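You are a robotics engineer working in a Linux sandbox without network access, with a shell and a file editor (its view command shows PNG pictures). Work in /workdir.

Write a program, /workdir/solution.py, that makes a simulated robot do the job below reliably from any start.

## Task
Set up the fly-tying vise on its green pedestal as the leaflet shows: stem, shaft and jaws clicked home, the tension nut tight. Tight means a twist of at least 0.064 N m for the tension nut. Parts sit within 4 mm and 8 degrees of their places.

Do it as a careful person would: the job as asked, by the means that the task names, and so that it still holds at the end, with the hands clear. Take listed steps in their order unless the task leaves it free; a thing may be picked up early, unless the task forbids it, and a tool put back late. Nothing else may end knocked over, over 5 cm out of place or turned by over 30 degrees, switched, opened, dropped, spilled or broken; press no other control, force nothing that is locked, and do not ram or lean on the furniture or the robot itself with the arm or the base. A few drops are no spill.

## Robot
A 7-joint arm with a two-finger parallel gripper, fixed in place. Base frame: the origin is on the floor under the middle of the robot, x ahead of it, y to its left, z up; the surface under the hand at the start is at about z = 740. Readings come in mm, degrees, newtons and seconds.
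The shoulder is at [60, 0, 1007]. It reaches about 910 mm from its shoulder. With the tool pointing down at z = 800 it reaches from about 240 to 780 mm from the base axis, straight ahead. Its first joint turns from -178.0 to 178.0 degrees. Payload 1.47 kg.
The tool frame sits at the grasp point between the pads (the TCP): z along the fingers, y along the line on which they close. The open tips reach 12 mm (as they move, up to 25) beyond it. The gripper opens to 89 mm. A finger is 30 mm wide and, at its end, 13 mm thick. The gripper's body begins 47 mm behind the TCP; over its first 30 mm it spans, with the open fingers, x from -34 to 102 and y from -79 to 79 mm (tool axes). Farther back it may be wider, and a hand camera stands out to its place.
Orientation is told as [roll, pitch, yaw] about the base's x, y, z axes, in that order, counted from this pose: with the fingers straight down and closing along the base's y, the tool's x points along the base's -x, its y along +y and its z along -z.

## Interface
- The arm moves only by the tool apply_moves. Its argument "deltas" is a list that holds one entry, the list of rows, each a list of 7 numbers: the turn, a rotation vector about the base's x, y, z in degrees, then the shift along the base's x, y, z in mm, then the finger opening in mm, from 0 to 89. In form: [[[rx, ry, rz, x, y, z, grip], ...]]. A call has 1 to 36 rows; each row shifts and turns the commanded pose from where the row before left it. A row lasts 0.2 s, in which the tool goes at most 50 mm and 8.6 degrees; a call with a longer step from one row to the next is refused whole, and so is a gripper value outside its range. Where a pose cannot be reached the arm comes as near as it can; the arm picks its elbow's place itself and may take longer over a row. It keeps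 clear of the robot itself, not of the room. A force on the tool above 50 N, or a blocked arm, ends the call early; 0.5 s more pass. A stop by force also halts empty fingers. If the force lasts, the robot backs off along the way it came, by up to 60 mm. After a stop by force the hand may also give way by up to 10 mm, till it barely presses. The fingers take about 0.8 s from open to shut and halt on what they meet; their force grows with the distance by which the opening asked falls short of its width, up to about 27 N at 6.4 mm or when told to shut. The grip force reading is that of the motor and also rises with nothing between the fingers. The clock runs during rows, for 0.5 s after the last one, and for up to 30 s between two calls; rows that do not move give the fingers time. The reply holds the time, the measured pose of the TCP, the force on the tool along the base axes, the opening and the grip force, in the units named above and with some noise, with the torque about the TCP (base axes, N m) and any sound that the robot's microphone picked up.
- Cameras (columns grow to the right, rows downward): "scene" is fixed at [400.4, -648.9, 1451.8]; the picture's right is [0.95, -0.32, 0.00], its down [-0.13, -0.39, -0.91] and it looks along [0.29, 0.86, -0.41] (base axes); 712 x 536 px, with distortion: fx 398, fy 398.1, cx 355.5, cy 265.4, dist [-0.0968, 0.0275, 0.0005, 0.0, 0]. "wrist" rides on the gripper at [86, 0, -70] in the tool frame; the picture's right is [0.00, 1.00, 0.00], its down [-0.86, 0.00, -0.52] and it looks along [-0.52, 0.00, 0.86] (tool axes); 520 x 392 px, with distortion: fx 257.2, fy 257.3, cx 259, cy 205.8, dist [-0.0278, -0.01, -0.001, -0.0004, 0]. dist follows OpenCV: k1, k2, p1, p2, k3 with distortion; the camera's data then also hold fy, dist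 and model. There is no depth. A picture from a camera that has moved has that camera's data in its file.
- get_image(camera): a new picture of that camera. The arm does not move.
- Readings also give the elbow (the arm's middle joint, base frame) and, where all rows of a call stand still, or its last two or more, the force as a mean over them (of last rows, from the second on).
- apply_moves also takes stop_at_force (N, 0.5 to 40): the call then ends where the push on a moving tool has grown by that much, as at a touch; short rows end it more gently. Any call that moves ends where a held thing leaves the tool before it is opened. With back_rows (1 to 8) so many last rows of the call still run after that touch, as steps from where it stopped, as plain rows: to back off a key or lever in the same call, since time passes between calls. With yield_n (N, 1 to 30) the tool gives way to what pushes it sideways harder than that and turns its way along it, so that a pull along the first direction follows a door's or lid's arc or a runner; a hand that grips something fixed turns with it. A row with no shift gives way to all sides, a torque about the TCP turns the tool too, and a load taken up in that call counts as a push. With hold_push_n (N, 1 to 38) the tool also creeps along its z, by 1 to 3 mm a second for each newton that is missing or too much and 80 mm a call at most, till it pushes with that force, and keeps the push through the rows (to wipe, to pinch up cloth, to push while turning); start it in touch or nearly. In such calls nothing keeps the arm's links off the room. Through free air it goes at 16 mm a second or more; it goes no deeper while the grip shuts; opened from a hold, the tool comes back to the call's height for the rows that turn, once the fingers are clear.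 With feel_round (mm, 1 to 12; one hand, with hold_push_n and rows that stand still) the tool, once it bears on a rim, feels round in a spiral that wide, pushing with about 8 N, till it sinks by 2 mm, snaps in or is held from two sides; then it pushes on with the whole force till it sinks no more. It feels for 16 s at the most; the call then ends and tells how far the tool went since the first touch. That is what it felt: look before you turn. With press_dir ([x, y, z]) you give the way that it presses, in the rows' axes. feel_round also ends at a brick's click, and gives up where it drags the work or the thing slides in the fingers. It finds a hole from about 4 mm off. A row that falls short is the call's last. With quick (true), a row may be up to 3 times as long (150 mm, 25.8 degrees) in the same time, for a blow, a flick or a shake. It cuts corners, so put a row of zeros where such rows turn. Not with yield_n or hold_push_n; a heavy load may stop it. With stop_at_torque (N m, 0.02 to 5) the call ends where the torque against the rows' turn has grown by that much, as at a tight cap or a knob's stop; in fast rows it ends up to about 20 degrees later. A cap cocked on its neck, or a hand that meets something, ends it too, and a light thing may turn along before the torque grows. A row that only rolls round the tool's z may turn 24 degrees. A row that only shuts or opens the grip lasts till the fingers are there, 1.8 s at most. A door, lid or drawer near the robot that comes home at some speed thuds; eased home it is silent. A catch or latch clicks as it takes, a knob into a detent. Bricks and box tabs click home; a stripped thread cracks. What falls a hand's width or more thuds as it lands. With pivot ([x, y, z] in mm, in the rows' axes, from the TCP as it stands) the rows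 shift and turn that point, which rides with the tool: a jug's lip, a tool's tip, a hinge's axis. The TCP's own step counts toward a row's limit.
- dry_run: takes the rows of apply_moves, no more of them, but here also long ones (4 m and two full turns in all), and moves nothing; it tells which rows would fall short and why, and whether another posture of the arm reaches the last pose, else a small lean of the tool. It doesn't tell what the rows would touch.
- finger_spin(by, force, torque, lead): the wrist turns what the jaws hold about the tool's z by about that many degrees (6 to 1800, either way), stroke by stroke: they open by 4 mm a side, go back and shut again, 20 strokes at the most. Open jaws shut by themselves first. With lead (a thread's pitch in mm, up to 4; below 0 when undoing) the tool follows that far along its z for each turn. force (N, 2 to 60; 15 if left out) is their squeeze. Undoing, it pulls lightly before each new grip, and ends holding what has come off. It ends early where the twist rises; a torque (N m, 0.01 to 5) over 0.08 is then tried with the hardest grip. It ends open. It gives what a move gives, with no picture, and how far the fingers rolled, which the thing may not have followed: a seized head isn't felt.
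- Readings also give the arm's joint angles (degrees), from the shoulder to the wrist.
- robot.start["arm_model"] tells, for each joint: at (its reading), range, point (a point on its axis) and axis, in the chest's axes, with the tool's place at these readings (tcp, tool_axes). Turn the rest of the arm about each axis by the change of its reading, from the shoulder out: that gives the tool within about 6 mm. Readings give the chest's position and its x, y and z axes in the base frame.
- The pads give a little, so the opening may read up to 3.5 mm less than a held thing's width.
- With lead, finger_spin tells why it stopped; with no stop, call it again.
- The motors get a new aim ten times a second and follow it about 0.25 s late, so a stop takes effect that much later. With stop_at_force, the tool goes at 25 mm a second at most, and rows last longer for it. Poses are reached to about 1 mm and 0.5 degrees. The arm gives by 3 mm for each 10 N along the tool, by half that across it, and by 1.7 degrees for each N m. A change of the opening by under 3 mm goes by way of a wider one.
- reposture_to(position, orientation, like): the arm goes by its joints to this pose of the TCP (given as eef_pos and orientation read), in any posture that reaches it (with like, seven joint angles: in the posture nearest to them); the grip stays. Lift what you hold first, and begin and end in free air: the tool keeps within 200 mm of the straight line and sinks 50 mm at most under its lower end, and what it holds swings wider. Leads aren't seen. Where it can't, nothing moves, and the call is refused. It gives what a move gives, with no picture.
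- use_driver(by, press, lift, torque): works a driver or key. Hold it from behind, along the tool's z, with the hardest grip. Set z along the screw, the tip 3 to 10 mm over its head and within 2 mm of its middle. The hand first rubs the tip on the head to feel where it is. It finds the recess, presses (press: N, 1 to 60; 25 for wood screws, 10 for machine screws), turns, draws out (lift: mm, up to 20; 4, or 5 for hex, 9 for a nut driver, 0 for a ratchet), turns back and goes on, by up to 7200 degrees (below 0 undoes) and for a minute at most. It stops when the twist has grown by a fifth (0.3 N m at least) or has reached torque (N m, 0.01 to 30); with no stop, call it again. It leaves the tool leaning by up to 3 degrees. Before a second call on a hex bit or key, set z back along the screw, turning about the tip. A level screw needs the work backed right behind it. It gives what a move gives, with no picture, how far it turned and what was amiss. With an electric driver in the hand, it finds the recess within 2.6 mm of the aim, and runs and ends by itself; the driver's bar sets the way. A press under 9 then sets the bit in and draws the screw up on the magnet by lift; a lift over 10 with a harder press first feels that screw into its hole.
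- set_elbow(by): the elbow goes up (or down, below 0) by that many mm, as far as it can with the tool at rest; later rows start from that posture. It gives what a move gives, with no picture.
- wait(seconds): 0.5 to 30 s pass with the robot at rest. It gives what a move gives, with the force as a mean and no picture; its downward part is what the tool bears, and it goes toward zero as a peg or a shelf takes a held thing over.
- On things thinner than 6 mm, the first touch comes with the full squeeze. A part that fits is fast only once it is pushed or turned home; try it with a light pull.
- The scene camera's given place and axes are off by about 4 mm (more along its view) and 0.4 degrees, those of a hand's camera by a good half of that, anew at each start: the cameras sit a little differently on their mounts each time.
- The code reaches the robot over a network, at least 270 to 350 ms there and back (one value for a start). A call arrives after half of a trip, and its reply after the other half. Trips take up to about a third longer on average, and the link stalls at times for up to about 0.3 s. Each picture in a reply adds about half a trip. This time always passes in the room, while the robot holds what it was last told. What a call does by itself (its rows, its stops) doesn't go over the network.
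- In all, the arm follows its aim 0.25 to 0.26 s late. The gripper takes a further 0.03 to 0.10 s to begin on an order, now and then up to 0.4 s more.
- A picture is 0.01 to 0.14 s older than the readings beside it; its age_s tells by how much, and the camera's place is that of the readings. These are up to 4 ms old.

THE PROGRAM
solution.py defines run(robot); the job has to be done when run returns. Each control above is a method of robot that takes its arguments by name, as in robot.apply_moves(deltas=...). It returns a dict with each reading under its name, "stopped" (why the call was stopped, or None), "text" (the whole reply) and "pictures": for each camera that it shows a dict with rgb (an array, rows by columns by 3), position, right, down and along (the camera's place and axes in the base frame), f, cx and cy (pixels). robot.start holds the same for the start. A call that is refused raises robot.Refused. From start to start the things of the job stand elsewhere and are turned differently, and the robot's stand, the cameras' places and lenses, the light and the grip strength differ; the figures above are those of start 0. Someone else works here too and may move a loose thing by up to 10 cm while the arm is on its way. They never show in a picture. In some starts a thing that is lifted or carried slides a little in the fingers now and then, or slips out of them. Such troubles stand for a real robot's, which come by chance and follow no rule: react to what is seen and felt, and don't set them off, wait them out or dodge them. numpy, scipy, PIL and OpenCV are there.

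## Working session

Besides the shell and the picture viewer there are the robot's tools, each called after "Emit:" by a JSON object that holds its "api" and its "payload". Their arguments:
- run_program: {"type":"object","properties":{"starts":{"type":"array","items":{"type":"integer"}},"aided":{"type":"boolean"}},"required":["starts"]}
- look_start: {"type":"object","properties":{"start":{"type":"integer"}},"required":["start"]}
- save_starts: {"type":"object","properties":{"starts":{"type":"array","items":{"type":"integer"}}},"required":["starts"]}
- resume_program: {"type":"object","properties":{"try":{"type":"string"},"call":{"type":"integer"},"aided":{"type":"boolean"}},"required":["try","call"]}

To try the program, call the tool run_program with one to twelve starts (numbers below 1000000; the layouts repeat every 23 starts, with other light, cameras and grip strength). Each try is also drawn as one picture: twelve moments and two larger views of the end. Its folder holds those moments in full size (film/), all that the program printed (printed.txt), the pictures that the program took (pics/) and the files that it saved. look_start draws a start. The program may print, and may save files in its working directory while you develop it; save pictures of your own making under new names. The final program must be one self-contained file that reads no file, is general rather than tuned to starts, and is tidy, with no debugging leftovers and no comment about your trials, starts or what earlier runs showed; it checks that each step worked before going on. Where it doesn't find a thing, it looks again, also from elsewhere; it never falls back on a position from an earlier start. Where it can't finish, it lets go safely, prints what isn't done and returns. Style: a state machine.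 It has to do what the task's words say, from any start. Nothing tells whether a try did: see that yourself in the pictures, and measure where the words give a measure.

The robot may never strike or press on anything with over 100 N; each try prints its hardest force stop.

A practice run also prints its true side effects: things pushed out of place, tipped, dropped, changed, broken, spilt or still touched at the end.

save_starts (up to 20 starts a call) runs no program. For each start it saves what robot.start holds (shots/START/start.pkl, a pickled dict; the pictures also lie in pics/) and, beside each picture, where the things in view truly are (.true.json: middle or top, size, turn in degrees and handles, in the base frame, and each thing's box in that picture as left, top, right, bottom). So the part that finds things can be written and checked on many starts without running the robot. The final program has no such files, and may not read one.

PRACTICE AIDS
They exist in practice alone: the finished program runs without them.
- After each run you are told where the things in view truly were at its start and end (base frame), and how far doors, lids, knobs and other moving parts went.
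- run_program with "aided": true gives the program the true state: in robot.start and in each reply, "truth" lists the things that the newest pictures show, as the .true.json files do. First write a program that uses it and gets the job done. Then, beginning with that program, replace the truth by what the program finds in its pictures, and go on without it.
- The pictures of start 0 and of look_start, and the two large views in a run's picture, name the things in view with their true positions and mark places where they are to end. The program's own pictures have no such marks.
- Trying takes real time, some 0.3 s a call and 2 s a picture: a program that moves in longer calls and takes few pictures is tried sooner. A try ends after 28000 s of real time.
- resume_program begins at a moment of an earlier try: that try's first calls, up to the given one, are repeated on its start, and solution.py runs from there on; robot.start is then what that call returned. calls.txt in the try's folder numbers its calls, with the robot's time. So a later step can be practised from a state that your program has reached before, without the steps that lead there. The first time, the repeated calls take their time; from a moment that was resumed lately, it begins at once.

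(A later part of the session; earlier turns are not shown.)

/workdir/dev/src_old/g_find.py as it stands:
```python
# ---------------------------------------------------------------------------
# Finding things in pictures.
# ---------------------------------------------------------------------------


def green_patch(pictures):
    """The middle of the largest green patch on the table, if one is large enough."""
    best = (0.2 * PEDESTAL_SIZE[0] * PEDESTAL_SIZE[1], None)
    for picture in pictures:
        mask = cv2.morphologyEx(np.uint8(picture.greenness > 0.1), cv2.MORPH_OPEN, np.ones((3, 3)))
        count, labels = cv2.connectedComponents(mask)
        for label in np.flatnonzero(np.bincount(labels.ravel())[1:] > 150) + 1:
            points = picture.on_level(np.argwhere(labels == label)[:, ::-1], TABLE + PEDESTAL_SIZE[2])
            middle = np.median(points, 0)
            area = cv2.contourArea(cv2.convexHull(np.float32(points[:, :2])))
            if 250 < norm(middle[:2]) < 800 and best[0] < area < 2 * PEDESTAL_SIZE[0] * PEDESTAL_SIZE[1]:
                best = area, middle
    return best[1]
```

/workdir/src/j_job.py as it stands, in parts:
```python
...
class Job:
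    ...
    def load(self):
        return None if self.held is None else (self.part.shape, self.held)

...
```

```bash
cd /workdir; cat src/e_arm.py; cat dev/x_drop.py; cat dev/res.sh
```

```text
# ---------------------------------------------------------------------------
# The robot's controls.
# ---------------------------------------------------------------------------

CREEP = 1.3     # how far a gentle push goes in one row


class Setback(Exception):
    """A step that did not work out and may be tried again."""


class NoWay(Setback):
    """A move that could not begin."""


def floats(values):
    return [float(value) for value in values]


class Arm:
    def __init__(self, robot):
        self.robot = robot
        self.mount = CAMERA_MOUNT.copy()
        self.grip = min(WIDE_OPEN, robot.start["opening"])
        self.clicks = 0     # the catches that were heard to take, and not to let go again
        self.note(robot.start)

    def note(self, reply, aim=None, trust=0.0):
        """Takes in a reply. The tool's pose is a blend of the joint angles, the
        pose reading and, as far as it is trusted, the pose that was asked for."""
        self.stopped = reply["stopped"] or ""
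        self.joints = vec(*reply["joint angles"])
        self.opening = reply["opening"]
        self.clicks += reply["text"].count("snap") - reply["text"].count("pop")
        axes = Rotation.from_euler("xyz", reply["orientation"], degrees=True).as_matrix() @ TOOL_DOWN
        self.tool = blend(forward(self.joints)[0], pose(reply["eef_pos"], axes), 0.2)
        self.aim = self.tool if aim is None or self.stopped else aim
        if gap(self.tool, self.aim)[0] < 1.5:
            self.tool = blend(self.tool, self.aim, trust)
        if "left the tool" in self.stopped:
            raise Setback("it slipped out of the fingers")

    def rows(self, row, count, **options):
        return self.robot.apply_moves(deltas=[[floats([*row, self.grip])] * int(count)], **options)

    def jump(self, joints):
        """Goes to a posture by the joints."""
        aim = forward(joints)[0]
        with warnings.catch_warnings():
            warnings.simplefilter("ignore")     # for a level hand more than one set of angles will do
            angles = Rotation.from_matrix(aim[:3, :3] @ TOOL_DOWN).as_euler("xyz", degrees=True)
        try:
            reply = self.robot.reposture_to(position=floats(aim[:3, 3]), orientation=floats(angles),
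                                            like=floats(joints))
        except self.robot.Refused as refusal:
            raise NoWay(f"the arm refused a move ({refusal})")
        self.note(reply, aim, 0.7)
        if self.stopped:
            raise Setback(f"a move was stopped ({self.stopped})")
        if np.abs(forward(self.joints)[1] - forward(joints)[1]).max() > 40:
            raise Setback("the arm took another posture")

    def move(self, target, step, force):
        """Goes straight to a pose in rows of that length. Tells whether it got
        there without meeting that force."""
        distance, twist = gap(self.aim, target)
        count = min(36, int(max(distance / step, twist / 2)) + 1)
        row = np.r_[rotvec(target @ inverse(self.aim)), target[:3, 3] - self.aim[:3, 3]] / count
        self.note(self.rows(row, count, stop_at_force=force), target, 0.3)
        return not self.stopped

    def push(self, way, force, length, **options):
        """Creeps along way for about that length, with no more than that force."""
        count = np.clip(length / CREEP + 3, 4, 36)
        self.note(self.rows(np.zeros(6), count, press_dir=floats(way), hold_push_n=force, **options))

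    def wipe(self, step, force):
        """Goes along a level surface while it presses down with that force."""
        calls = int(norm(step) / 80) + 1
        for _ in range(calls):
            self.note(self.rows(np.r_[0, 0, 0, step / calls / 30], 30, press_dir=floats(-Z), hold_push_n=force))

    def spin(self, angle, torque):
        """Screws on what is between the fingers, and tells whether it got that tight.
        The hand follows less than the thread's pitch, so that it pulls rather than pushes."""
        self.note(self.robot.finger_spin(by=angle, force=15, torque=torque, lead=0.3))
        self.grip = min(self.opening, WIDE_OPEN)
        return "torque asked for" in self.stopped

    def fingers(self, opening):
        opening = float(np.clip(opening, 0, WIDE_OPEN))
        if abs(opening - self.grip) > 0.5:
            self.grip = opening
            self.note(self.rows(np.zeros(6), 1), self.aim, 0.3)

    def rest(self):
        self.note(self.robot.wait(seconds=0.5))

    def look(self):
        shot = self.robot.get_image(camera="wrist")["pictures"]["wrist"]
        return Picture(shot, self.tool, self.mount, self.opening)
import resource
START=int(os.getcwd().split('start')[-1]); DICE=np.random.default_rng(START)
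HARD={'sight plate':1,'jaws':1,'shaft':.5,'head':.5,'crank':.5,'tension nut':.4,'washer':.3,'stem':.15,'bobbin cradle':.15,'sight arm':.15}
TO_DROP={n for n in PARTS if DICE.random()<HARD.get(n,.08)}
def tr(name):
    return [(t['centre'],t.get('size')) for t in R.last if t['name']==TN[name]]
_carry=Job.carry
def carry(s):
    name=s.part.name
    if name in TO_DROP and not s.parking:
        TO_DROP.discard(name); arm=s.arm
        if name!=PLATE and DICE.random()<.3: arm.move(shift(-DICE.uniform(0,25)*Z)@arm.aim,3,8); f=0
        else:
            goal=s.posture(s.short_of(s.transfer.lead),s.transfer.before)
            stops=[arm.joints]+s.world.route(arm.joints,goal,arm.opening,s.load); f=DICE.uniform(.05,.5) if name==PLATE else DICE.uniform(.3,.97)
            tcp=np.array([forward(j)[0][:3,3] for j in stops]); d=np.r_[0,np.cumsum(np.linalg.norm(np.diff(tcp,axis=0),axis=1)+30)]
            k=np.searchsorted(d,f*d[-1]); mid=stops[k-1]+(stops[k]-stops[k-1])*(f*d[-1]-d[k-1])/(d[k]-d[k-1])
            for j in stops[1:k]+[mid]: arm.jump(j)
            s.exit=None
            if name==PLATE:
                with suppress(Setback): arm.move(shift(25*Z)@arm.aim@turn(X,14),5,8)
        L('DROP',R.n,name,'f %.2f'%f,'from',apply(arm.tool@s.held,s.part.shape.middle).round())
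        with suppress(Setback): arm.fingers(min(89,arm.opening+12))
        arm.rest()
        with suppress(Setback): arm.fingers(0)
        raise Setback('dropped on purpose')
    return _carry(s)
Job.carry=carry
_give=Job.give_up
def give_up(s):
    L('GIVEUP',R.n,s.part and s.part.name,tr(s.part.name) if s.part else ''); print('GIVEUP',s.part and s.part.name)
    if s.part and not s.load and s.part.name not in('stem','head','shaft','jaws','stop collar','sight arm') and s.part.name not in s.world.mounted:
        for n in [s.part.name]+(['stacker funnel'] if s.part.name==CUP else []):
            s.world.drop(n); PARTS.pop(n,None); s.to_review=[x for x in s.to_review if x!=n]
        s.unchecked=None; s.to_park=[]; s.part=None
        return s.choose
    return _give(s)
Job.give_up=give_up
_run=run
def run(robot):
    L('TO_DROP',sorted(TO_DROP)); _run(robot); print('MB',resource.getrusage(0).ru_maxrss//1024)
#!/bin/sh
# res.sh [checkpoint [stop]] : dev build
cd /workdir/dev; sed "s|^RESUME=None; STOP=None|RESUME=$( [ -n "$1" ] && [ "$1" != - ] && echo "'/workdir/runs/$1.pkl'" || echo None); STOP=$( [ -n "$2" ] && echo "'$2'" || echo None)|" hook.py > /tmp/hook_built.py; python build.py /tmp/hook_built.py; grep "^RESUME" ../solution.py
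```

```bash
cd /workdir; for s in 141 153; do grep -n "measure sight\|close sight\|SETBACK.*sight\|swings\| plan \|hunt \|make_room\|straighten" runs/052_start$s/log.txt | grep -v "^[0-9]*:> .* \(plan\|hunt\) " | grep -i "sight\|swings" | sed 's/  */ /g' | cut -c1-170 | tail -28; echo; done
```

```text
904:> 865 straighten sight plate cpu 201
928: measure sight arm 0.70 moved [-0.6 -0.1 -0.9] [ 1.9 0.4 -0.8] rel [ 0.5 -0.3 1.2] r[ -3. -1.8 -46.1] err [-1.1 0.4 -0.2] 3
929:> 891 straighten sight plate cpu 204
956: measure sight arm 0.69 moved [-1.4 0.3 0.2] [-1. -1. -1.3] rel [ 0.8 -0.5 1.1] r[-1. -3.8 -1.4] err [-0.9 -0.1 0. ] 3
957:> 920 straighten sight plate cpu 207
1067: measure sight arm 0.64 moved [ 0. 0.1 -0. ] [-0.1 -0. 0.7] rel [1.4 0.3 0.8] r[-1.1 -3.8 -0.7] err [-1.4 -1. -0.2] 3
1103: measure sight arm 0.67 moved [-0. 0.1 -0. ] [ 0. -0. 0.4] rel [1.3 0.3 0.8] r[-1. -3.8 -0.4] err [-0.2 -1.2 -0.2] 3
1150: measure sight arm 0.67 moved [-0. 0.1 -0. ] [ 0. 0. -0.2] rel [1.2 0.3 0.8] r[-1.1 -3.8 -0.5] err [ 0.6 -1.6 -0.3] 3
1226: swings {'bobbin cradle': 90} 95s
1305: swings {'sight arm': -45} 36s
1330: measure sight arm 0.67 moved [-0. 0. -0.] [ 0. -0. 0.3] rel [1.2 0.2 0.7] r[-1. -3.8 -0.3] err [ 0.3 -1.5 -1.3] 3
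1350: swings {'sight arm': -45} 36s
1381: measure sight arm 0.70 moved [-0.5 0.3 1.4] [ 1.9 1.1 -0.2] rel [ 0.2 -0.5 1.7] r[ -4.1 -1.4 -45.3] err [-0.2 -0.1 -0.2] 3
1588: swings {'bobbin cradle': 45} 1s
1681: measure sight arm 0.67 moved [ 0. 0. -0.1] [-0. 0.1 0.1] rel [ 0.2 -0.5 1.7] r[ -4.2 -1.5 -45.2] err [-0.7 -0.5 -0.3] 3
2028: measure sight arm 0.64 moved [ 0. -0. -0.1] [-0. 0.2 -0. ] rel [ 0.2 -0.4 1.5] r[ -4.3 -1.5 -45.2] err [-1.2 -0.3 -0.6] 3
2479: measure sight arm 0.67 moved [ 0.7 0.2 -0. ] [ 0.8 -0.1 -0.5] rel [0. 0.3 1.5] r[ -4.5 -0.8 -45.7] err [-0.9 -0.4 0.8] 3
2488: measure sight plate 0.60 moved [3.6 3.9 0.4] [ 0.9 2.2 -0.2] rel [58.9 61.9 -5.3] r[ -7. -0.6 -45.8] err [ 0. -0.5 -0.5] 3
2489:! SETBACK 2421 check sight plate it is not on the vise
2506: measure sight arm 0.67 moved [-0.1 -0. -0.2] [-0.1 0.2 0.2] rel [0. 0.2 1.3] r[ -4.7 -0.9 -45.4] err [-1. -0.2 0.4] 3
2518: measure sight arm 0.63 moved [-0.2 -0.2 0.4] [-0.8 -0.2 -0.1] rel [ 0.3 -0. 1.7] r[ -4.2 -1.6 -45.5] err [-1.2 -0.4 0.6] 3
2528: close sight plate 0.51 [648. 350.1 859.3] r[ -7.6 6.6 -131.2] moved [-0.8 1.4 0.8] up [ 0.06 -0.13 0.99] h 116.7 err [-0.8 0.9 0.3] 3
2536: measure sight plate 0.85 moved [ 0.1 -0.8 0. ] [ 0.3 -0.2 -0.4] err [-0.8 -0.1 0.3] 1
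2576: measure sight arm 0.68 moved [-0.3 0.4 0. ] [ 0.9 0.2 -0.4] rel [-0.2 -0.3 1.7] r[ -4.7 -0.8 -45.9] err [-1.3 0.3 0.8] 3
2585: measure sight plate 0.55 moved [ 1.1 -0.8 0.8] [-1.8 -0.5 0.1] rel [63.7 58.7 -4.9] r[ -3.6 -2.4 -45.9] err [ 0.8 -0.3 -0. ] 3
2586:> 2516 straighten sight plate cpu 747
2612: measure sight arm 0.67 moved [ 0.9 0.2 -0.9] [-1.1 -3. -1.1] rel [ 0.3 -0.2 1. ] r[-1. -3.8 -1.5] err [-0.8 -0.3 -0.1] 3
2613:> 2544 straighten sight plate cpu 750

1765: measure sight arm 0.60 moved [ 0. -0. -0.1] [0. 0. 0.] rel [-0.5 0.1 1.8] r[ -4.9 3.4 -135.6] err [-0.6 1. -0.1] 3
1827: measure sight arm 0.58 moved [ 0. -0. -0.1] [0. 0.1 0.3] rel [-0.5 0.1 1.7] r[ -4.9 3.3 -135.3] err [-0.7 1.3 -0.3] 3
1866: measure sight arm 0.62 moved [ 0. -0. -0.] [-0. -0. 0.1] rel [-0.4 0.1 1.7] r[ -4.9 3.3 -135.1] err [-0.5 0.8 -0.2] 3
1906: measure sight arm 0.61 moved [ 0.1 -0. -0.1] [ 0. 0. -0.1] rel [-0.4 0.2 1.6] r[ -4.9 3.3 -135.3] err [-0.6 0.9 -0.3] 3
1963: measure sight arm 0.63 moved [ 0.1 -0. -0.1] [ 0. 0. -0.] rel [-0.3 0.2 1.6] r[ -5. 3.3 -135.3] err [-0.7 0.2 -0.4] 3
1989: swings {'sight arm': -45} 6s
2016: measure sight arm 0.61 moved [ 0.3 -0.2 -1.2] [-2.7 -0.7 -1.5] rel [-0.4 0.4 1.5] r[ -3.6 -1.8 -92.1] err [-1. 0.2 0.7] 3
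2043: measure sight arm 0.66 moved [-0.3 -0.4 0.3] [ 0.7 0.9 -0.7] rel [-0.3 0.5 1.6] r[ -3.1 -2. -45.6] err [-0.1 -0.7 -0. ] 3
2178: measure sight arm 0.58 moved [-0.1 -0.1 -0.1] [-0. 0.1 -1. ] rel [-0.3 0.4 1.5] r[ -3.2 -2. -46.6] err [-0.2 0.5 -0.2] 3
2334: measure sight arm 0.63 moved [-0.1 -0.1 -0.2] [-0.1 0.1 1.3] rel [-0.3 0.3 1.3] r[ -3.3 -2.2 -45.3] err [-0.6 0.1 -0.6] 3
2404: measure sight arm 0.63 moved [-0.1 -0.1 -0.1] [-0. 0. -0.3] rel [-0.2 0.2 1.2] r[ -3.4 -2.2 -45.6] err [-0.3 0.5 -0.7] 3
2482: measure sight arm 0.61 moved [-0. -0.1 -0.1] [-0. 0.1 0.5] rel [-0.2 0.1 1.1] r[ -3.4 -2.2 -45.2] err [-0.3 -0.4 -0.9] 3
2862: measure sight arm 0.62 moved [-0.7 0.1 0.5] [ 0.7 1. -0.3] rel [-0.6 -0.5 1.6] r[ -4.3 -1.3 -45.4] err [-1. -0.6 0.6] 3
2871: measure sight plate 0.57 moved [2.2 7.1 0.5] [ 0.2 3.2 -0.4] rel [56.5 62.6 -5.5] r[ -7.6 -0.7 -45.7] err [-0.3 0.1 -0.8] 3
2872:! SETBACK 2827 check sight plate it is not on the vise
2889: measure sight arm 0.64 moved [ 0. -0. -0.1] [-0.1 0. -0.6] rel [-0.6 -0.5 1.5] r[ -4.4 -1.4 -46. ] err [-0.9 -0.2 0.4] 3
2900: measure sight arm 0.64 moved [ 0.4 -0.5 0.1] [-0.2 -0.4 0.2] rel [ 0. -0.4 1.6] r[ -4. -1.6 -45.9] err [-0.7 -0.6 0.6] 3
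2910: close sight plate 0.60 [576. 417.4 858.4] r[ -7.6 3.7 -104.9] moved [0.2 0.1 0.3] up [ 0.06 -0.11 0.99] h 115.8 err [-0.1 0.2 -0.6] 3
2917: measure sight plate 0.83 moved [-0.5 0.1 -0. ] [-0.1 -0.2 -0.2] err [-0.7 0.4 -0.6] 1
2961: measure sight arm 0.64 moved [ 0.2 0.4 -0.1] [0.2 0.5 1. ] rel [-0.3 -0.1 1.5] r[ -4.5 -1.4 -44.9] err [-0.8 -0.5 0.4] 3
2970: measure sight plate 0.62 moved [ 0.9 -0.4 0.6] [-0.4 0.4 -0.3] rel [61.6 57.7 -5.7] r[ -5. -1.7 -45.2] err [ 0.9 -0.6 -0.9] 3
2971:> 2924 straighten sight plate cpu 744
3004: measure sight arm 0.63 moved [-0.1 0.6 -0.9] [ 0.7 -2.3 -1.8] rel [ 0. -0.1 1.2] r[-1.4 -3.5 -2.2] err [ 0.2 -0.4 0.3] 3
3005:> 2959 straighten sight plate cpu 748
3031: measure sight arm 0.62 moved [-0.2 0.3 -0.4] [ 0.1 -0.1 -1.7] rel [0.1 0.1 0.9] r[-1.2 -3.6 -1.9] err [ 0. -0.4 0. ] 3
3032:> 2987 straighten sight plate cpu 752
3055: measure sight arm 0.62 moved [ 0.5 -0.5 -0.8] [-0.1 -0.3 -1.2] rel [0.5 0.2 1.2] r[-0.8 -3.7 -1.1] err [ 0.5 -0.8 0.3] 3
3056:> 3012 straighten sight plate cpu 756
```

```bash
cd /workdir; for d in runs/047_* runs/048_* runs/050_* runs/051_* runs/052_*; do echo -n "$d: "; grep "measure sight plate.*rel" $d/log.txt | sed 's/  */ /g; s/.*plate \([0-9.]*\) moved \(\[[^]]*\]\).*rel \(\[[^]]*\]\) r\(\[[^]]*\]\).*/\2 \3 \4/' | tail -2 | tr '\n' '|'; echo; done; ls shots | head -3; python - <<'E'
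import json,glob
f=sorted(glob.glob('/workdir/shots/*/pics/*scene.true.json'))[0]
d=json.load(open(f)); 
for t in (d if isinstance(d,list) else d.get('things',d)):
    if 'sight' in t['name']: print(t)
E
```

```text
runs/047_start13: [-0.2 0.4 0.5] [-0.5 0.1 -5.4] [-0.2 -4.2 0.1]|[-0.1 0.4 0.5] [-1.3 -0.4 -5.8] [-0.1 -4.1 0.6]|
runs/047_start14: [-0.5 1.2 1.5] [ 0.4 -0.2 -5.6] [-0. -4. 0.8]|[-0.6 0.8 2.3] [ 1.1 0.2 -4.8] [-0.2 -4.3 0.7]|
runs/047_start15: [0.2 0. 0.9] [-0.6 -1. -5.6] [-0.1 -4.2 1.1]|[-0.1 0.3 1.4] [ 1. 0.2 -4.9] [-0. -4.3 0.4]|
runs/047_start16: [ 0.6 -0.6 1.9] [ 1. 0.7 -4.9] [-0.1 -4.2 -0.3]|[ 1.1 -0.8 1. ] [ 0.6 0.1 -4.9] [-0. -4.3 0.4]|
runs/047_start17: [0.6 0.5 0.8] [-0.7 -0. -6.1] [-0.4 -4.3 0.9]|[0.9 0.9 0.3] [-2. -0.5 -5.5] [-0.1 -4.4 1.4]|
runs/047_start9: [ 0.4 -0.6 0.9] [-0.8 0.5 -5.7] [-0.1 -4.1 -0. ]|[ 0.2 -0.9 0.3] [-1.9 -2.3 -5.9] [-0. -4. 1.5]|
runs/048_start102: 
runs/048_start104: 
runs/048_start18: 
runs/048_start19: [-0.4 -0.6 0.9] [-1.7 -1.5 -5.2] [ 0.3 -4.3 1.4]|[-1. -0.6 0.7] [-0.6 -1.6 -5.6] [ 0.1 -4.3 1.6]|
runs/048_start20: [-0.7 0.6 1.2] [-0.7 0.4 -5.2] [-0.3 -4.3 -0.6]|[-0.4 -0.4 0.9] [ 1.6 3.1 -5.7] [-0.1 -4.3 -1.7]|
runs/048_start21: [ 1.3 -0.9 1. ] [-2.2 -0. -5.4] [-0.2 -4. 0.6]|[ 1.1 -0.7 0.5] [-1.8 -1.2 -5.9] [-0.2 -4.4 0.7]|
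runs/048_start22: [-0.3 -0.7 -0. ] [ 0.4 -1.2 -6. ] [-3.2 -3.9 0.8]|[-0.2 0.4 1. ] [ 2. 4. -4.8] [-0.3 -4. -2. ]|
runs/050_start0: [-0.5 0. 1.4] [ 0.6 0.9 -5.4] [-0. -4.2 0.6]|[0.5 0.1 1.2] [ 0.2 -1.1 -5.3] [-0.6 -4. 1.2]|
runs/050_start1: [ 0.4 -0.1 0.9] [ 0.2 1.1 -5.6] [ 0.2 -4.3 -0.3]|[0.8 0.3 0.3] [-0.7 0.9 -5.8] [ 0.1 -4.4 0.2]|
runs/050_start2: [0. 0.6 1.4] [-2.1 -2.6 -5.5] [-0.3 -3.9 1.7]|[0.1 0.3 1.7] [ 0.5 -1.8 -4.9] [-0.3 -4.4 1.5]|
runs/050_start3: [-0.1 0.4 0.5] [-0.4 -0.1 -6.6] [-0.1 -4.2 0.5]|[-0.2 0.8 0.1] [-1.2 -1.1 -6.8] [-0.4 -4.2 1.4]|
runs/050_start4: [-0.2 -0.7 2. ] [ 0. 0.1 -5. ] [-1.4 -4.5 0.2]|[-0.1 -0.3 1.5] [ 0.4 0.3 -5. ] [-0.3 -3.9 -0.1]|
runs/050_start5: [ 1.8 -0. 1.5] [-1.7 -2. -4.8] [-0.5 -4.1 0.6]|
runs/051_start121: [-0.1 1.5 1.2] [-1.4 -0.2 -5.7] [-2.5 -4.3 0.6]|[-1.1 2.2 1.5] [-2.4 -1.1 -5.5] [-2.9 -4.5 0.8]|
runs/051_start122: 
runs/051_start123: [-0. -0.5 1. ] [-0.8 -0.5 -5.6] [ 0. -4.2 0.7]|[ 0.3 -0.3 1.6] [-0.4 -0.1 -5.1] [-0.2 -4.2 0.2]|
runs/051_start125: [-0.3 -0.7 1.6] [-2.1 -1.4 -4.9] [ 0.1 -4.3 1. ]|
runs/051_start126: [0.1 0.4 0.3] [-0.8 0.5 -5.8] [-0.3 -4.1 -0.1]|
runs/051_start127: [ 0.4 -1. 1.3] [-1.7 -0.9 -4.9] [-0.4 -3.9 0.1]|[-0.6 0.7 0.4] [ 0.2 -1.1 -5.4] [-0.1 -4.1 0.1]|
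runs/051_start133: 
runs/052_start141: [3.6 3.9 0.4] [58.9 61.9 -5.3] [ -7. -0.6 -45.8]|[ 1.1 -0.8 0.8] [63.7 58.7 -4.9] [ -3.6 -2.4 -45.9]|
runs/052_start144: 
runs/052_start148: [-0.9 1.1 0.9] [202.2 -5.5 -4.7] [ -5.4 4.2 -135.1]|
runs/052_start153: [2.2 7.1 0.5] [56.5 62.6 -5.5] [ -7.6 -0.7 -45.7]|[ 0.9 -0.4 0.6] [61.6 57.7 -5.7] [ -5. -1.7 -45.2]|
runs/052_start156: 
runs/052_start158: [ 0.1 -0.2 0.9] [144.5 54.9 -4.5] [ -3.4 -3.2 -89.4]|[-0.1 -0.4 1.2] [ 0.1 -0.7 -4.8] [-0.3 -4.1 1. ]|
0
1
10
{'name': 'sight plate arm', 'centre': [137.0, 473.0, 759.0], 'size': [127.0, 60.0, 23.0], 'yaw': 105.0, 'tilt': 1, 'foot_top_z': [746.0, 772.0], 'box': [143, 326, 163, 356]}
{'name': 'sight plate', 'centre': [172.0, 685.0, 779.0], 'size': [84.0, 2.0, 62.0], 'yaw': -42.0, 'tilt': 0, 'foot_top_z': [748.0, 810.0], 'box': [160, 289, 181, 309]}
```

```bash
cd /workdir/dev; rm -rf src_052; cp -r ../src src_052; grep -n "62.6" src_050/d_parts.py src_051/d_parts.py | cut -c1-200; sed -n 1,400p ../src/g_find.py | awk '/^def resting_poses/,/^def take_stock/' | head -170
```

```text
src_050/d_parts.py:156:    shape = Shape(3).box((0, 0, 31.3), (84.5, 2.4, 62.6))
src_050/d_parts.py:157:    pinches = [Pinch((0, 0, 40), (0, 0, 62.6), Y, 2.4, -Z, 0, 12),
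src_050/d_parts.py:159:               Pinch((24, -1.7, 31.3), (42, -1.7, 31.3), Z, 62.6, Y, FIRM, 17),
src_050/d_parts.py:160:               Pinch((-9, -1.7, 31.3), (9, -1.7, 31.3), Z, 62.6, Y, FIRM, 17),
src_051/d_parts.py:158:    shape = Shape(3).box((0, 0, 31.3), (84.5, 2.4, 62.6))
src_051/d_parts.py:159:    pinches = [Pinch((0, 0, 40), (0, 0, 62.6), Y, 2.4, -Z, 0, 12),
src_051/d_parts.py:161:               Pinch((24, -1.7, 31.3), (42, -1.7, 31.3), Z, 62.6, Y, FIRM, 17),
src_051/d_parts.py:162:               Pinch((-9, -1.7, 31.3), (9, -1.7, 31.3), Z, 62.6, Y, FIRM, 17),
def resting_poses(part, ups):
    """Poses of the part on the level z = 0, with its mark over the origin."""
    poses, cloud = [], part.shape.cloud
    for up in ups:
        at = pose(axes=frame(up).T)
        at = shift(-apply(at, part.mark) * (1, 1, 0) - apply(at, cloud)[:, 2].min() * Z) @ at
        reach = np.linalg.norm(apply(at, cloud)[:, :2], axis=1).max()
        count = 1 if part.spins > 4 and abs(up[2]) > 0.99 else int(np.clip(reach, 18, 90))
        poses += [turn(Z, 360 * k / count) @ at for k in range(count)]
    return poses


def candidates(part, ups, spots, pictures, most=6):
    """The best matches of the part, resting at any of the spots."""
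    shape, rests = part.shape, resting_poses(part, ups)
    large = shape.radius > 30
    poses = scattered(rests, spots[(np.round(spots[:, :2] / CELL) % 2 == 0).all(1)] if large else spots)
    ratings = rate(shape, poses, pictures, 4 if large else 2)
    middles, polished = poses[:, :3, :3] @ shape.middle + poses[:, :3, 3], []
    while len(polished) < 3 * most and len(poses) and ratings.max() > 0.15:
        k = ratings.argmax()
        polished.append(polish(shape, poses[k], (3, 3, 3, 7, 7, 4) if large else (2, 2, 3, 10, 10, 10), pictures))
        alike = np.abs(poses[:, :3, 2] @ poses[k, :3, 2]) > 0.7
        ratings[(np.linalg.norm(middles - middles[k], axis=1) < 12) & alike] = 0
    polished.sort(key=lambda pair: -pair[1])
    return [fit(shape, at, (3, 3, 3, 6, 6, 6), nearest(pictures, apply(at, shape.middle)), schedule=FINE)
            for at, _ in polished[:most]]


def find_parts(names, pictures, world, cells, any_way_up):
    """Looks for parts that are not in the world, and puts those found into it."""
    if "leaflet" in world.poses:
        across, back = apply(inverse(world.poses["leaflet"]), cells)[:, :2].T
        cells = cells[(back < -5) | (np.abs(across) > 215 + 0.8 * back)]
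    spots = np.c_[cells[:, :2], world.level(cells)]
    spots = spots[KDTree(world.cloud(("pedestal", *BOARDS))).query(spots + 6 * Z)[0] > 7]
    busy_spots, queue = spots[busy(pictures, spots + 6 * Z)], []
    for name in names:
        part = PARTS[name]
        ups = part.ups if any_way_up or part.spins > 4 else [Z]
        likely = spots if name == PLATE else busy_spots     # the plate is blank at its mark
        likely = likely[coloured(pictures, likely + 12 * Z, part.colour, world.cloth)]
        for match in candidates(part, ups, likely, pictures):
            mark = apply(match.at, part.mark)
            if (-5 < world.height(part.shape, match.at) < 11
                    and coloured(pictures, mark[None], part.colour, world.cloth)[0]
                    and not any(other == name and norm(mark - spot) < 10 for other, spot in world.blanks)):
                queue.append((match.score, name, match))
    while queue:
        queue.sort(key=lambda entry: entry[0] + 0.2 * (PARTS[entry[1]].shape.radius > 30))
        score, name, match = queue.pop()
        if name not in world.poses and score > 0.3:
            shape = PARTS[name].shape
            own = match.own_score(world.screens(apply(match.at, shape.middle), within=shape.radius + 20))
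            if own < score:
                queue.append((own, name, match))
            else:
                world.put(name, shape, match.at)


def take_stock(world, pictures, calibrate):
```

```bash
cd /workdir/dev; cat t_mc.py
```

```text
"""t_mc.py N part.. : simulated drops in the worlds of real runs; F fit, f short fit, P park, S stroke, B blocker, ! setback"""
exec(open('q.py').read())
import pickle
RUNS=['047_start9','047_start13','047_start14','047_start15','047_start16','047_start17','048_start19','048_start20','048_start21','048_start22']
def world_for(run,name):
    k=list(PARTS).index(name); best=None
    for f in sorted(glob.glob('/workdir/runs/%s/ck*.pkl'%run)):
        z=pickle.load(open(f,'rb'))
        if len(z[1]['mounted'])==k and name in z[1]['poses']: best=f
    return load(best)[0] if best else None
def settle(w,p,at):
    now=at[2,:3]; ups=[t[:3,:3]@u for u in p.ups[p.name in CLICKING:] for t in p.twins]
    def ok(u):
        a=angle_between(u,now); arc=[rotation(unit(np.cross(u,now))*x)@u for x in np.linspace(0,a,6)]; h=[p.loft(x) for x in arc]
        return (a>12 and min(np.diff(h))<-.05,a)
    u=min(ups,key=ok); 
    if angle_between(u,now)>3:
        c=apply(at,p.shape.middle); at=turn(np.cross(at[:3,:3]@u,Z),angle_between(u,now),c)@at
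    at=shift(-w.height(p.shape,at)*Z)@at
    return pose(at[:3,3],frame(at[:3,2],Z)) if p.spins>4 and abs(at[2,2])<.9999 else at
def free(w,p,at):
    cl=apply(at,p.shape.cloud); lv=w.level(cl,0)
    if np.ptp(lv)>0 or not w.on_table(apply(at,p.shape.middle)): return False
    return all(s.distance(apply(inverse(w.poses[n]),cl+.3*Z)).min()>0 for n,s in w.shapes.items()) and (p.shape.distance(apply(inverse(at),w.cloud())).min()>0)
def simulate(J,p,steps=6):
    w=J.world; res=''; J.turned=True; w.handled.add(p.name); J.to_park=[]; J.unchecked=None
    for i in range(steps):
        J.parking=bool(J.to_park); J.part=q=PARTS[J.to_park[0]] if J.parking else p
        try:
            st=J.plan()
            if st==J.free_part: st=st()
        except Setback as e: return res+'!'+str(e)[4:12]
        if st==J.take and not J.parking: return res+('f' if J.transfer.short and p.name in CLICKING else 'F')
        if st==J.take: res+='P'; w.drop(q.name); w.put(q.name,q.shape,settle(w,q,J.transfer.goal)); J.to_park=[n for n in J.to_park if n!=q.name]
        elif st==J.slide: res+='S' if J.stroke[3] else 's'; w.move(q.name,settle(w,q,shift(J.stroke[2])@w.poses[q.name]))
        elif st==J.make_room:
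            for n,a in J.swings.items():
                res+='(%s%d'%(n[0],a)
                while abs(w.swing(n)-a)>8:
                    f=plan_swing(w,n,a-w.swing(n))
                    if not f: return res+'!swing'
                    w.move(n,f[0][-1]@inverse(f[0][0])@w.poses[n]); res+='.'
                res+=')'
        else: res+='B'
    return res+'?'
if __name__=='__main__':
  N=int(sys.argv[1]); rng=np.random.default_rng(1)
  for name in sys.argv[2:] or PARTS:
    name,_,only=name.partition(':'); p=PARTS[name]
    for k,up in enumerate([Z]+sorted(p.ups[1:],key=lambda u:-u[2]-p.loft(u)/1000)):
        if k==0 and name in CLICKING or only and str(k) not in only: continue
        row=[]; t=time.time()
        while len(row)<N:
            run=RUNS[rng.integers(len(RUNS))]; J=world_for(run,name)
            if not J: continue
            w=J.world; a=apply(w.poses[name],p.shape.middle); b=w.goal(p)[0][:3,3]; w.drop(name)
            for _ in range(200):
                c=a+(b-a)*max(rng.uniform(-.4,1),0)+rng.normal(size=3)*40; c[2]=w.level(c[None])[0]
                at=settle(w,p,shift(c)@turn(Z,rng.uniform(0,360))@resting_poses(p,[up])[0])
                if free(w,p,at): break
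            else: continue
            w.put(name,p.shape,at); z=pickle.dumps(freeze(J)); r=simulate(J,p); row.append(r)
            if r[-1] not in 'Ff': open('/tmp/mc_%s_%d_%d.pkl'%(name.replace(' ','_'),k,len(row)),'wb').write(z)
        print(name,k,up.round(1),*row,'(%.0fs)'%(time.time()-t),flush=True)
```

```bash
cd /workdir/dev; awk '/^def close_match/,/^def by_mouth/' ../src/g_find.py | head -40; awk '/^def tip_reach/,/^def finger_tips/' ../src/*.py | head -60; grep -n "plate" ../runs/052_start1{41,44,48}/log.txt | grep "SETBACK" | cut -c1-150 | head -30
```

```text
def close_match(part, world, pictures):
    """The part's pose in close pictures of where it was last seen."""
    shape, guess, others = part.shape, world.poses[part.name], world.without(part.name)
    screens = others.screens(apply(guess, shape.middle), within=shape.radius + 90)
    spread = (2, 2, 1, 1.5, 1.5, 2) if world.in_holder(part.name) else (3, 3, 3, 5, 5, 5)
    guesses = [guess, polish(shape, guess, (4, 4, 3, 6, 6, 5), pictures)[0]]
    match = best_fit(shape, guesses, spread, pictures, screens)
    if match.score < 0.5:
        cells = CELLS[np.linalg.norm((CELLS - apply(guess, part.mark))[..., :2], axis=2) < 22]
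        found = candidates(part, part.ups, np.c_[cells[:, :2], world.level(cells)], pictures, 3)
        match = max([match] + [fit(shape, each.at, spread, pictures, screens, FINE) for each in found],
                    key=lambda each: each.score)
    if part.name == CUP:
        match.at = by_mouth(match.at, pictures, screens)
    match = laid_flat(part, match, world, pictures, screens)
    if -3 < (height := world.height(shape, match.at)) < 0:
        match.at = shift(-height * Z) @ match.at
    if part.spins > 4 and abs(match.at[2, 2]) < 0.9999:
        match.at = pose(match.at[:3, 3], frame(match.at[:3, 2], Z))
    match.score = match.own_score(screens)
    return match
def tip_reach(opening):
    """How far the finger tips stand beyond the TCP."""
    return np.sqrt(55 ** 2 - ((opening - 19) / 2) ** 2) - 29.8


def finger_tips(tool, opening):
../runs/052_start141/log.txt:2489:! SETBACK 2421 check sight plate it is not on the vise
../runs/052_start144/log.txt:833:! SETBACK 827 carry sight plate it slipped out of the fingers
../runs/052_start144/log.txt:891:! SETBACK 883 carry sight plate it slipped out of the fingers
../runs/052_start144/log.txt:982:! SETBACK 980 take sight plate the fingers closed to 76.5 mm instead of 84.5
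../runs/052_start144/log.txt:986:! SETBACK 982 recover sight plate it slipped out of the fingers
../runs/052_start144/log.txt:1039:! SETBACK 1031 carry sight plate it slipped out of the fingers
../runs/052_start144/log.txt:1101:! SETBACK 1102 take sight plate the fingers closed to 78.0 mm instead of 84.5
../runs/052_start144/log.txt:1141:! SETBACK 1138 take sight plate the fingers met something on their way
../runs/052_start144/log.txt:1179:! SETBACK 1173 free_part sight plate the hand has no room for it
../runs/052_start144/log.txt:1244:! SETBACK 1248 take sight plate it slipped out of the fingers
../runs/052_start148/log.txt:692:! SETBACK 659 carry sight plate the arm refused a move (it found no way there; nothing moved)
../runs/052_start148/log.txt:797:! SETBACK 750 carry sight plate it slipped out of the fingers
```

```bash
cd /workdir/runs; for f in $(grep -l "w 62.6\|w 84.5" */log.txt); do echo $f; grep "w 62.6\|w 84.5\|SETBACK.*plate\|^> .*\(lay_down\|slot_in\) sight plate\|close sight plate" $f | sed 's/  */ /g; s/ r\[[^]]*\]//g; s/moved \[[^]]*\]//' | cut -c1-130 | head -24; done | head -130
```

```text
051_start122/log.txt
 close sight plate 0.57 [247.4 572.7 748.1]  up [-0. -0. 1.] h 0.0 err [-0.4 -0.2 0.4] 3
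 close sight plate 0.70 [358.5 384. 741.6]  up [ 0. 1. -0.01] h 0.0 err [ 0.7 -0.1 0.4] 3
 close sight plate 0.76 [368.4 408.5 741.4]  up [0.01 1. 0.01] h 0.0 err [-0.3 -0.5 0.6] 3
 plan park g2.1 c3.8 lean 0/89 short 22.5 w 84.5 [ 0. -13.8 36. ] up [ 0.2 -0. 1. ] 2s
! SETBACK 740 take sight plate no clear way for the arm
 close sight plate 0.74 [368.3 408.7 741.5]  up [0.01 1. 0.01] h 0.0 err [-0.4 -0.3 0.7] 3
 plan park g2.3 c4.0 lean 1/86 short 16.5 w 62.6 [ 0. -20. 31.3] up [-1. -0.1 0.1] 5s
! SETBACK 787 carry sight plate it slipped out of the fingers
 close sight plate 0.76 [472.7 453.1 741.6]  up [-0. 1. -0.01] h 0.0 err [-0.5 -0.5 0.4] 3
 plan park g2.3 c3.3 lean 0/85 short 12.0 w 62.6 [ 0. -20.2 31.3] up [-1. -0.1 0.3] 5s
! SETBACK 858 take sight plate the fingers closed to 2.9 mm instead of 62.6
 close sight plate 0.27 [446.1 446.6 788.1]  up [-0.99 -0.03 -0.1 ] h 0.0 err [-12.2 -35.3 44.1] 3
 close sight plate 0.70 [452.1 438.3 741.7]  up [ 0. 1. -0.01] h 0.0 err [-0. 0.3 0.5] 3
 plan park g2.3 c2.6 lean 0/87 short 10.5 w 62.6 [ 0. -20.1 31.3] up [-1. -0.1 -0.3] 3s
! SETBACK 933 carry sight plate it slipped out of the fingers
 close sight plate 0.63 [329.7 459. 749.2]  up [ 0.01 1. -0. ] h 0.0 err [0.2 0.2 0.2] 3
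 plan park g5.4 c5.5 lean 0/90 short 0.0 w 62.6 [33. 13. 31.3] up [1. 0. 0.] 2s
> 994 lay_down sight plate cpu 335
 close sight plate 0.72 [153.7 504.5 750.6]  up [ 0.01 1. -0.01] h 0.0 err [-1.1 0.5 1.2] 3
 close sight plate 0.71 [154. 503.4 749.8]  up [-0. 1. -0.01] h 0.0 err [-0.9 -0.7 0.6] 3
 plan park g1.9 c2.4 lean 1/74 short 7.5 w 84.5 [ 0. -13.7 31. ] up [ 0. -0.3 1. ] 4s
 plan park g1.9 c2.5 lean -1/79 short 3.0 w 84.5 [ 0. -12.8 32. ] up [ 0.3 -0.2 0.9] 1s
> 1055 lay_down sight plate cpu 349
 close sight plate 0.69 [460.3 466. 741.2]  up [0. 1. 0.] h 0.0 err [ 0.3 -0.2 0.2] 3
051_start133/log.txt
 close sight plate 0.57 [241.3 641.4 748.1]  up [0. 0.01 1. ] h 0.0 err [0. 0.3 0.4] 3
 close sight plate 0.62 [286.3 670.9 752.7]  up [ 0.27 0.96 -0. ] h 0.0 err [ 0.2 -0.4 -0.4] 3
 plan park g2.7 c2.8 lean 9/65 short 0.0 w 62.6 [ -6.3 -15.2 31.3] up [-1. -0. 0.] 4s
> 636 lay_down sight plate cpu 196
 close sight plate 0.72 [166. 573.3 750.3]  up [-0.01 1. -0.01] h 0.0 err [ 0.2 -0. 1. ] 3
 close sight plate 0.73 [165.5 572.9 750.1]  up [-0. 1. -0.01] h 0.0 err [-0.4 -0.4 0.7] 3
 plan park g1.9 c2.5 lean 1/73 short 0.0 w 84.5 [ 0. -13.6 31. ] up [-0. -0.3 1. ] 4s
 plan park g1.9 c3.5 lean -1/85 short 21.0 w 84.5 [ 0. -13.8 31.7] up [ 0.1 -0.1 1. ] 1s
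> 694 lay_down sight plate cpu 211
 close sight plate 0.75 [206.9 596.8 749.4]  up [-0.01 1. 0.02] h 0.0 err [ 0.4 -0.3 0.9] 3
 close sight plate 0.63 [207.1 596.8 749.3]  up [-0. 1. 0.] h 0.0 err [ 0.5 -0.4 0.4] 3
 plan park g2.3 c3.0 lean 0/82 short 6.0 w 62.6 [ 0. -20.1 31.3] up [-1. -0.1 0.2] 7s
 plan park g2.3 c2.7 lean -1/67 short 24.0 w 62.6 [ 0.3 -16.4 31.3] up [-0.1 -0.4 -0.9] 2s
! SETBACK 752 carry sight plate it slipped out of the fingers
 close sight plate 0.67 [ 89.7 469.2 754.6]  up [-0.32 0.95 0.01] h 0.0 err [ 1. -0.2 -0.2] 3
 plan park g2.6 c2.7 lean 2/73 short 0.0 w 62.6 [ -4.7 -17.1 31.3] up [-1. -0. 0.] 3s
> 809 lay_down sight plate cpu 245
 close sight plate 0.66 [160.4 604.9 749.7]  up [0.01 1. 0. ] h 0.0 err [-1.3 -0.4 0.8] 3
 close sight plate 0.63 [162. 604.6 750.9]  up [ 0. 1. -0.02] h 0.0 err [ 0.1 -0.7 1.1] 3
 plan park g2.4 c4.0 lean 1/90 short 22.5 w 62.6 [ -5. -20.3 31.3] up [-1. -0. 0.2] 4s
! SETBACK 847 take sight plate it slipped out of the fingers
 close sight plate 0.62 [146.7 547.3 749.3]  up [0. 1. 0.01] h 0.0 err [ 0.3 -0.3 0.5] 3
 plan park g2.5 c3.1 lean 0/85 short 15.0 w 62.6 [ -5. -20.1 31.3] up [-1. -0.1 -0. ] 3s
 plan park g2.5 c3.7 lean -1/85 short 7.5 w 62.6 [ -5.4 -17.7 31.3] up [-1. -0.1 0.1] 1s
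052_start141/log.txt
 close sight plate 0.58 [307.4 609.6 748.1]  up [0. 0.01 1. ] h 0.0 err [1.1 0.4 0.4] 3
 close sight plate 0.69 [292.1 361.4 746.8]  up [ 0.04 1. -0.03] h 2.3 err [-0.2 -0.3 -1. ] 3
 close sight plate 0.73 [292.1 361.5 746.9]  up [ 0.03 1. -0.02] h 3.1 err [-0.3 -0.1 -0.7] 3
 plan fit g2.0 c2.5 lean 6/86 short 0 w 84.5 [ 0. -13.3 32. ] up [-0.1 0. 1. ] 1s
 plan fit g2.0 c2.3 lean -1/84 short 0 w 84.5 [ 0. -12.7 33.2] up [-0.1 0. 1. ] 0s
> 823 slot_in sight plate cpu 197
! SETBACK 2421 check sight plate it is not on the vise
 close sight plate 0.51 [648. 350.1 859.3]  up [ 0.06 -0.13 0.99] h 116.7 err [-0.8 0.9 0.3] 3
> 2471 slot_in sight plate cpu 742
052_start144/log.txt
 close sight plate 0.56 [283.9 608.4 748.1]  up [-0. 0. 1.] h 0.0 err [0.8 0.2 0.4] 3
 close sight plate 0.69 [343.7 527.9 749.3]  up [ 0. 1. -0.] h 0.0 err [-0.1 -0.1 0.2] 3
 close sight plate 0.68 [343.8 527.7 749.9]  up [ 0. 1. -0.02] h 0.0 err [-0.1 -0.4 0.3] 3
 plan fit g1.9 c2.8 lean 1/89 short 0 w 84.5 [ 0. -13.5 31. ] up [ 0.1 -0. 1. ] 1s
! SETBACK 827 carry sight plate it slipped out of the fingers
 close sight plate 0.73 [498.4 547.3 741.4]  up [-0. 1. 0.] h 0.0 err [ 0.6 -0.2 0.4] 3
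 plan fit g2.1 c3.2 lean 0/89 short 0 w 84.5 [ 0. -13.8 36. ] up [ 0.1 -0. 1. ] 0s
! SETBACK 883 carry sight plate it slipped out of the fingers
 close sight plate 0.64 [537.1 471.2 741.5]  up [-0.01 1. 0.01] h 0.0 err [0.8 0.2 0.7] 3
 close sight plate 0.73 [512.2 494.8 741.4]  up [0. 1. 0.01] h 0.0 err [-0.1 0.8 0.8] 3
 plan fit g2.1 c3.0 lean 1/89 short 0 w 84.5 [ 0. -13.7 36. ] up [ 0. -0. 1.] 1s
! SETBACK 980 take sight plate the fingers closed to 76.5 mm instead of 84.5
! SETBACK 982 recover sight plate it slipped out of the fingers
 close sight plate 0.69 [512.3 497.1 741.3]  up [0. 1. 0.01] h 0.0 err [0.1 0.1 0.5] 3
 plan fit g2.1 c3.3 lean 0/89 short 0 w 84.5 [ 0. -13.7 36. ] up [ 0.1 -0. 1. ] 1s
! SETBACK 1031 carry sight plate it slipped out of the fingers
 close sight plate 0.67 [726.7 295.7 741.4]  up [0.01 1. 0.01] h 0.0 err [-0.2 -0.4 0.7] 3
 plan fit g2.1 c3.0 lean 1/89 short 0 w 84.5 [ 0. -13.8 36. ] up [ 0.1 -0. 1. ] 1s
! SETBACK 1102 take sight plate the fingers closed to 78.0 mm instead of 84.5
 close sight plate 0.75 [725.9 293.6 741.2]  up [-0. 1. 0.01] h 0.0 err [-0. -0.6 0.6] 3
 plan fit g2.1 c3.5 lean 1/89 short 0 w 84.5 [ 0. -13.7 36. ] up [ 0.1 -0. 1. ] 1s
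! SETBACK 1138 take sight plate the fingers met something on their way
 close sight plate 0.77 [725.5 293.6 737.7]  up [0. 1. 0.01] h -3.6 err [-0.5 -0.6 -3. ] 3
! SETBACK 1173 free_part sight plate the hand has no room for it
052_start148/log.txt
 close sight plate 0.60 [529.5 231.1 748.1]  up [-0. -0.01 1. ] h 0.0 err [-0.3 1.1 0.4] 3
 close sight plate 0.65 [540.9 -25.9 741.4]  up [-0.01 0.94 0.35] h 0.0 err [-1. -0. 0.2] 3
 close sight plate 0.73 [541.3 -26.3 741.4]  up [-0.01 0.94 0.35] h 0.0 err [-0.6 -0.4 0.4] 3
 plan fit g2.0 c2.9 lean 26/86 short 0 w 84.5 [ 0. -13.3 32. ] up [-0.1 0. 1. ] 1s
! SETBACK 659 carry sight plate the arm refused a move (it found no way there; nothing moved)
 plan park g2.0 c2.1 lean -1/75 short 0.0 w 84.5 [ 0. -13.3 32. ] up [-0.2 -0.2 1. ] 1s
 plan park g2.0 c2.2 lean -1/79 short 9.0 w 84.5 [ 0. -15.4 31. ] up [ 0.1 -0.1 1. ] 1s
> 692 lay_down sight plate cpu 200
 close sight plate 0.65 [398.9 143.6 749.4]  up [-0. 1. 0.01] h 0.0 err [-0.4 -0.6 0.8] 3
 close sight plate 0.66 [398.9 144.1 749.2]  up [-0. 1. 0.01] h 0.0 err [-0.4 -0.1 0.5] 3
 plan fit g2.1 c4.5 lean 0/92 short 0 w 84.5 [ 0. -13.7 26. ] up [-0.1 0. 1. ] 1s
! SETBACK 750 carry sight plate it slipped out of the fingers
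 close sight plate 0.62 [302.7 48.9 741.7]  up [ 0. 1. -0.01] h 0.0 err [-0.7 -0.2 0.5] 3
 close sight plate 0.64 [303.1 49.2 741.3]  up [0. 1. 0.] h 0.0 err [-0.2 0.1 0.4] 3
 plan fit g1.9 c3.0 lean 0/92 short 0 w 84.5 [ 0. -13.8 31. ] up [ 0. 0. -1.] 1s
 plan fit g1.9 c1.9 lean -1/90 short 0 w 84.5 [ 0. -13.6 31.2] up [ 0. 0. -1.] 0s
> 913 slot_in sight plate cpu 257
052_start153/log.txt
 close sight plate 0.56 [318.5 643.3 748.2]  up [-0.01 -0. 1. ] h 0.0 err [0.7 0.2 0.5] 3
 close sight plate 0.70 [377.4 605.3 750.1]  up [-0.03 0.99 -0.12] h 0.0 err [-0.5 0.6 0.2] 3
 plan park g2.3 c3.1 lean 10/68 short 18.0 w 84.5 [ 0. -12.5 29.1] up [ 0.1 -0.1 1. ] 3s
 plan park g2.3 c3.2 lean -1/72 short 1.5 w 84.5 [ 0. -12.4 29.4] up [0. 0. 1.] 1s
> 851 lay_down sight plate cpu 214
 close sight plate 0.69 [545.2 25.6 740. ]  up [ 0. -0. 1.] h 0.0 err [-0.7 -0.3 0.3] 3
> 892 slot_in sight plate cpu 219
! SETBACK 2827 check sight plate it is not on the vise
 close sight plate 0.60 [576. 417.4 858.4]  up [ 0.06 -0.11 0.99] h 115.8 err [-0.1 0.2 -0.6] 3
> 2875 slot_in sight plate cpu 740
052_start156/log.txt
 close sight plate 0.59 [240.4 641. 748. ]  up [ 0. -0.01 1. ] h 0.0 err [-0.5 0.1 0.3] 3
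 close sight plate 0.60 [186.7 809.8 741.3]  up [-0. 1. 0.] h 0.0 err [0. 0.6 0.4] 3
 close sight plate 0.70 [-37.1 709.2 741.9]  up [-0. 1. -0.01] h 0.0 err [0.2 0.3 0.6] 3
 close sight plate 0.72 [-37.6 709.3 741.4]  up [-0. 1. 0.] h 0.0 err [-0.4 0.4 0.4] 3
 close sight plate 0.77 [-36.9 709.4 741.3]  up [-0. 1. 0.] h 0.0 err [0.3 0.5 0.3] 3
 plan fit g1.9 c2.7 lean 0/91 short 0 w 84.5 [ 0. -13.8 31. ] up [ 0.1 0. -1. ] 1s
! SETBACK 1040 carry sight plate it slipped out of the fingers
 close sight plate 0.75 [742.2 317.5 744.2]  up [0.07 0.99 0.08] h 0.0 err [-0.7 0.2 0.7] 3
 close sight plate 0.78 [735.7 322.2 746. ]  up [ 0.1 0.99 -0. ] h 0.0 err [-0. -0.1 -0. ] 3
 close sight plate 0.80 [735.8 322.2 745.9]  up [ 0.11 0.99 -0. ] h 0.0 err [-0. -0.1 -0.1] 3
! SETBACK 1123 free_part sight plate the hand has no room for it
 close sight plate 0.76 [736.1 322.1 746.1]  up [0.12 0.99 0. ] h 0.0 err [ 0.4 -0.2 0.3] 3
! SETBACK 1193 free_part sight plate the hand has no room for it
 close sight plate 0.67 [736.4 322.3 745.9]  up [ 0.11 0.99 -0. ] h 0.0 err [ 0.6 0.1 -0.1] 3
! SETBACK 1227 free_part sight plate the hand has no room for it
```

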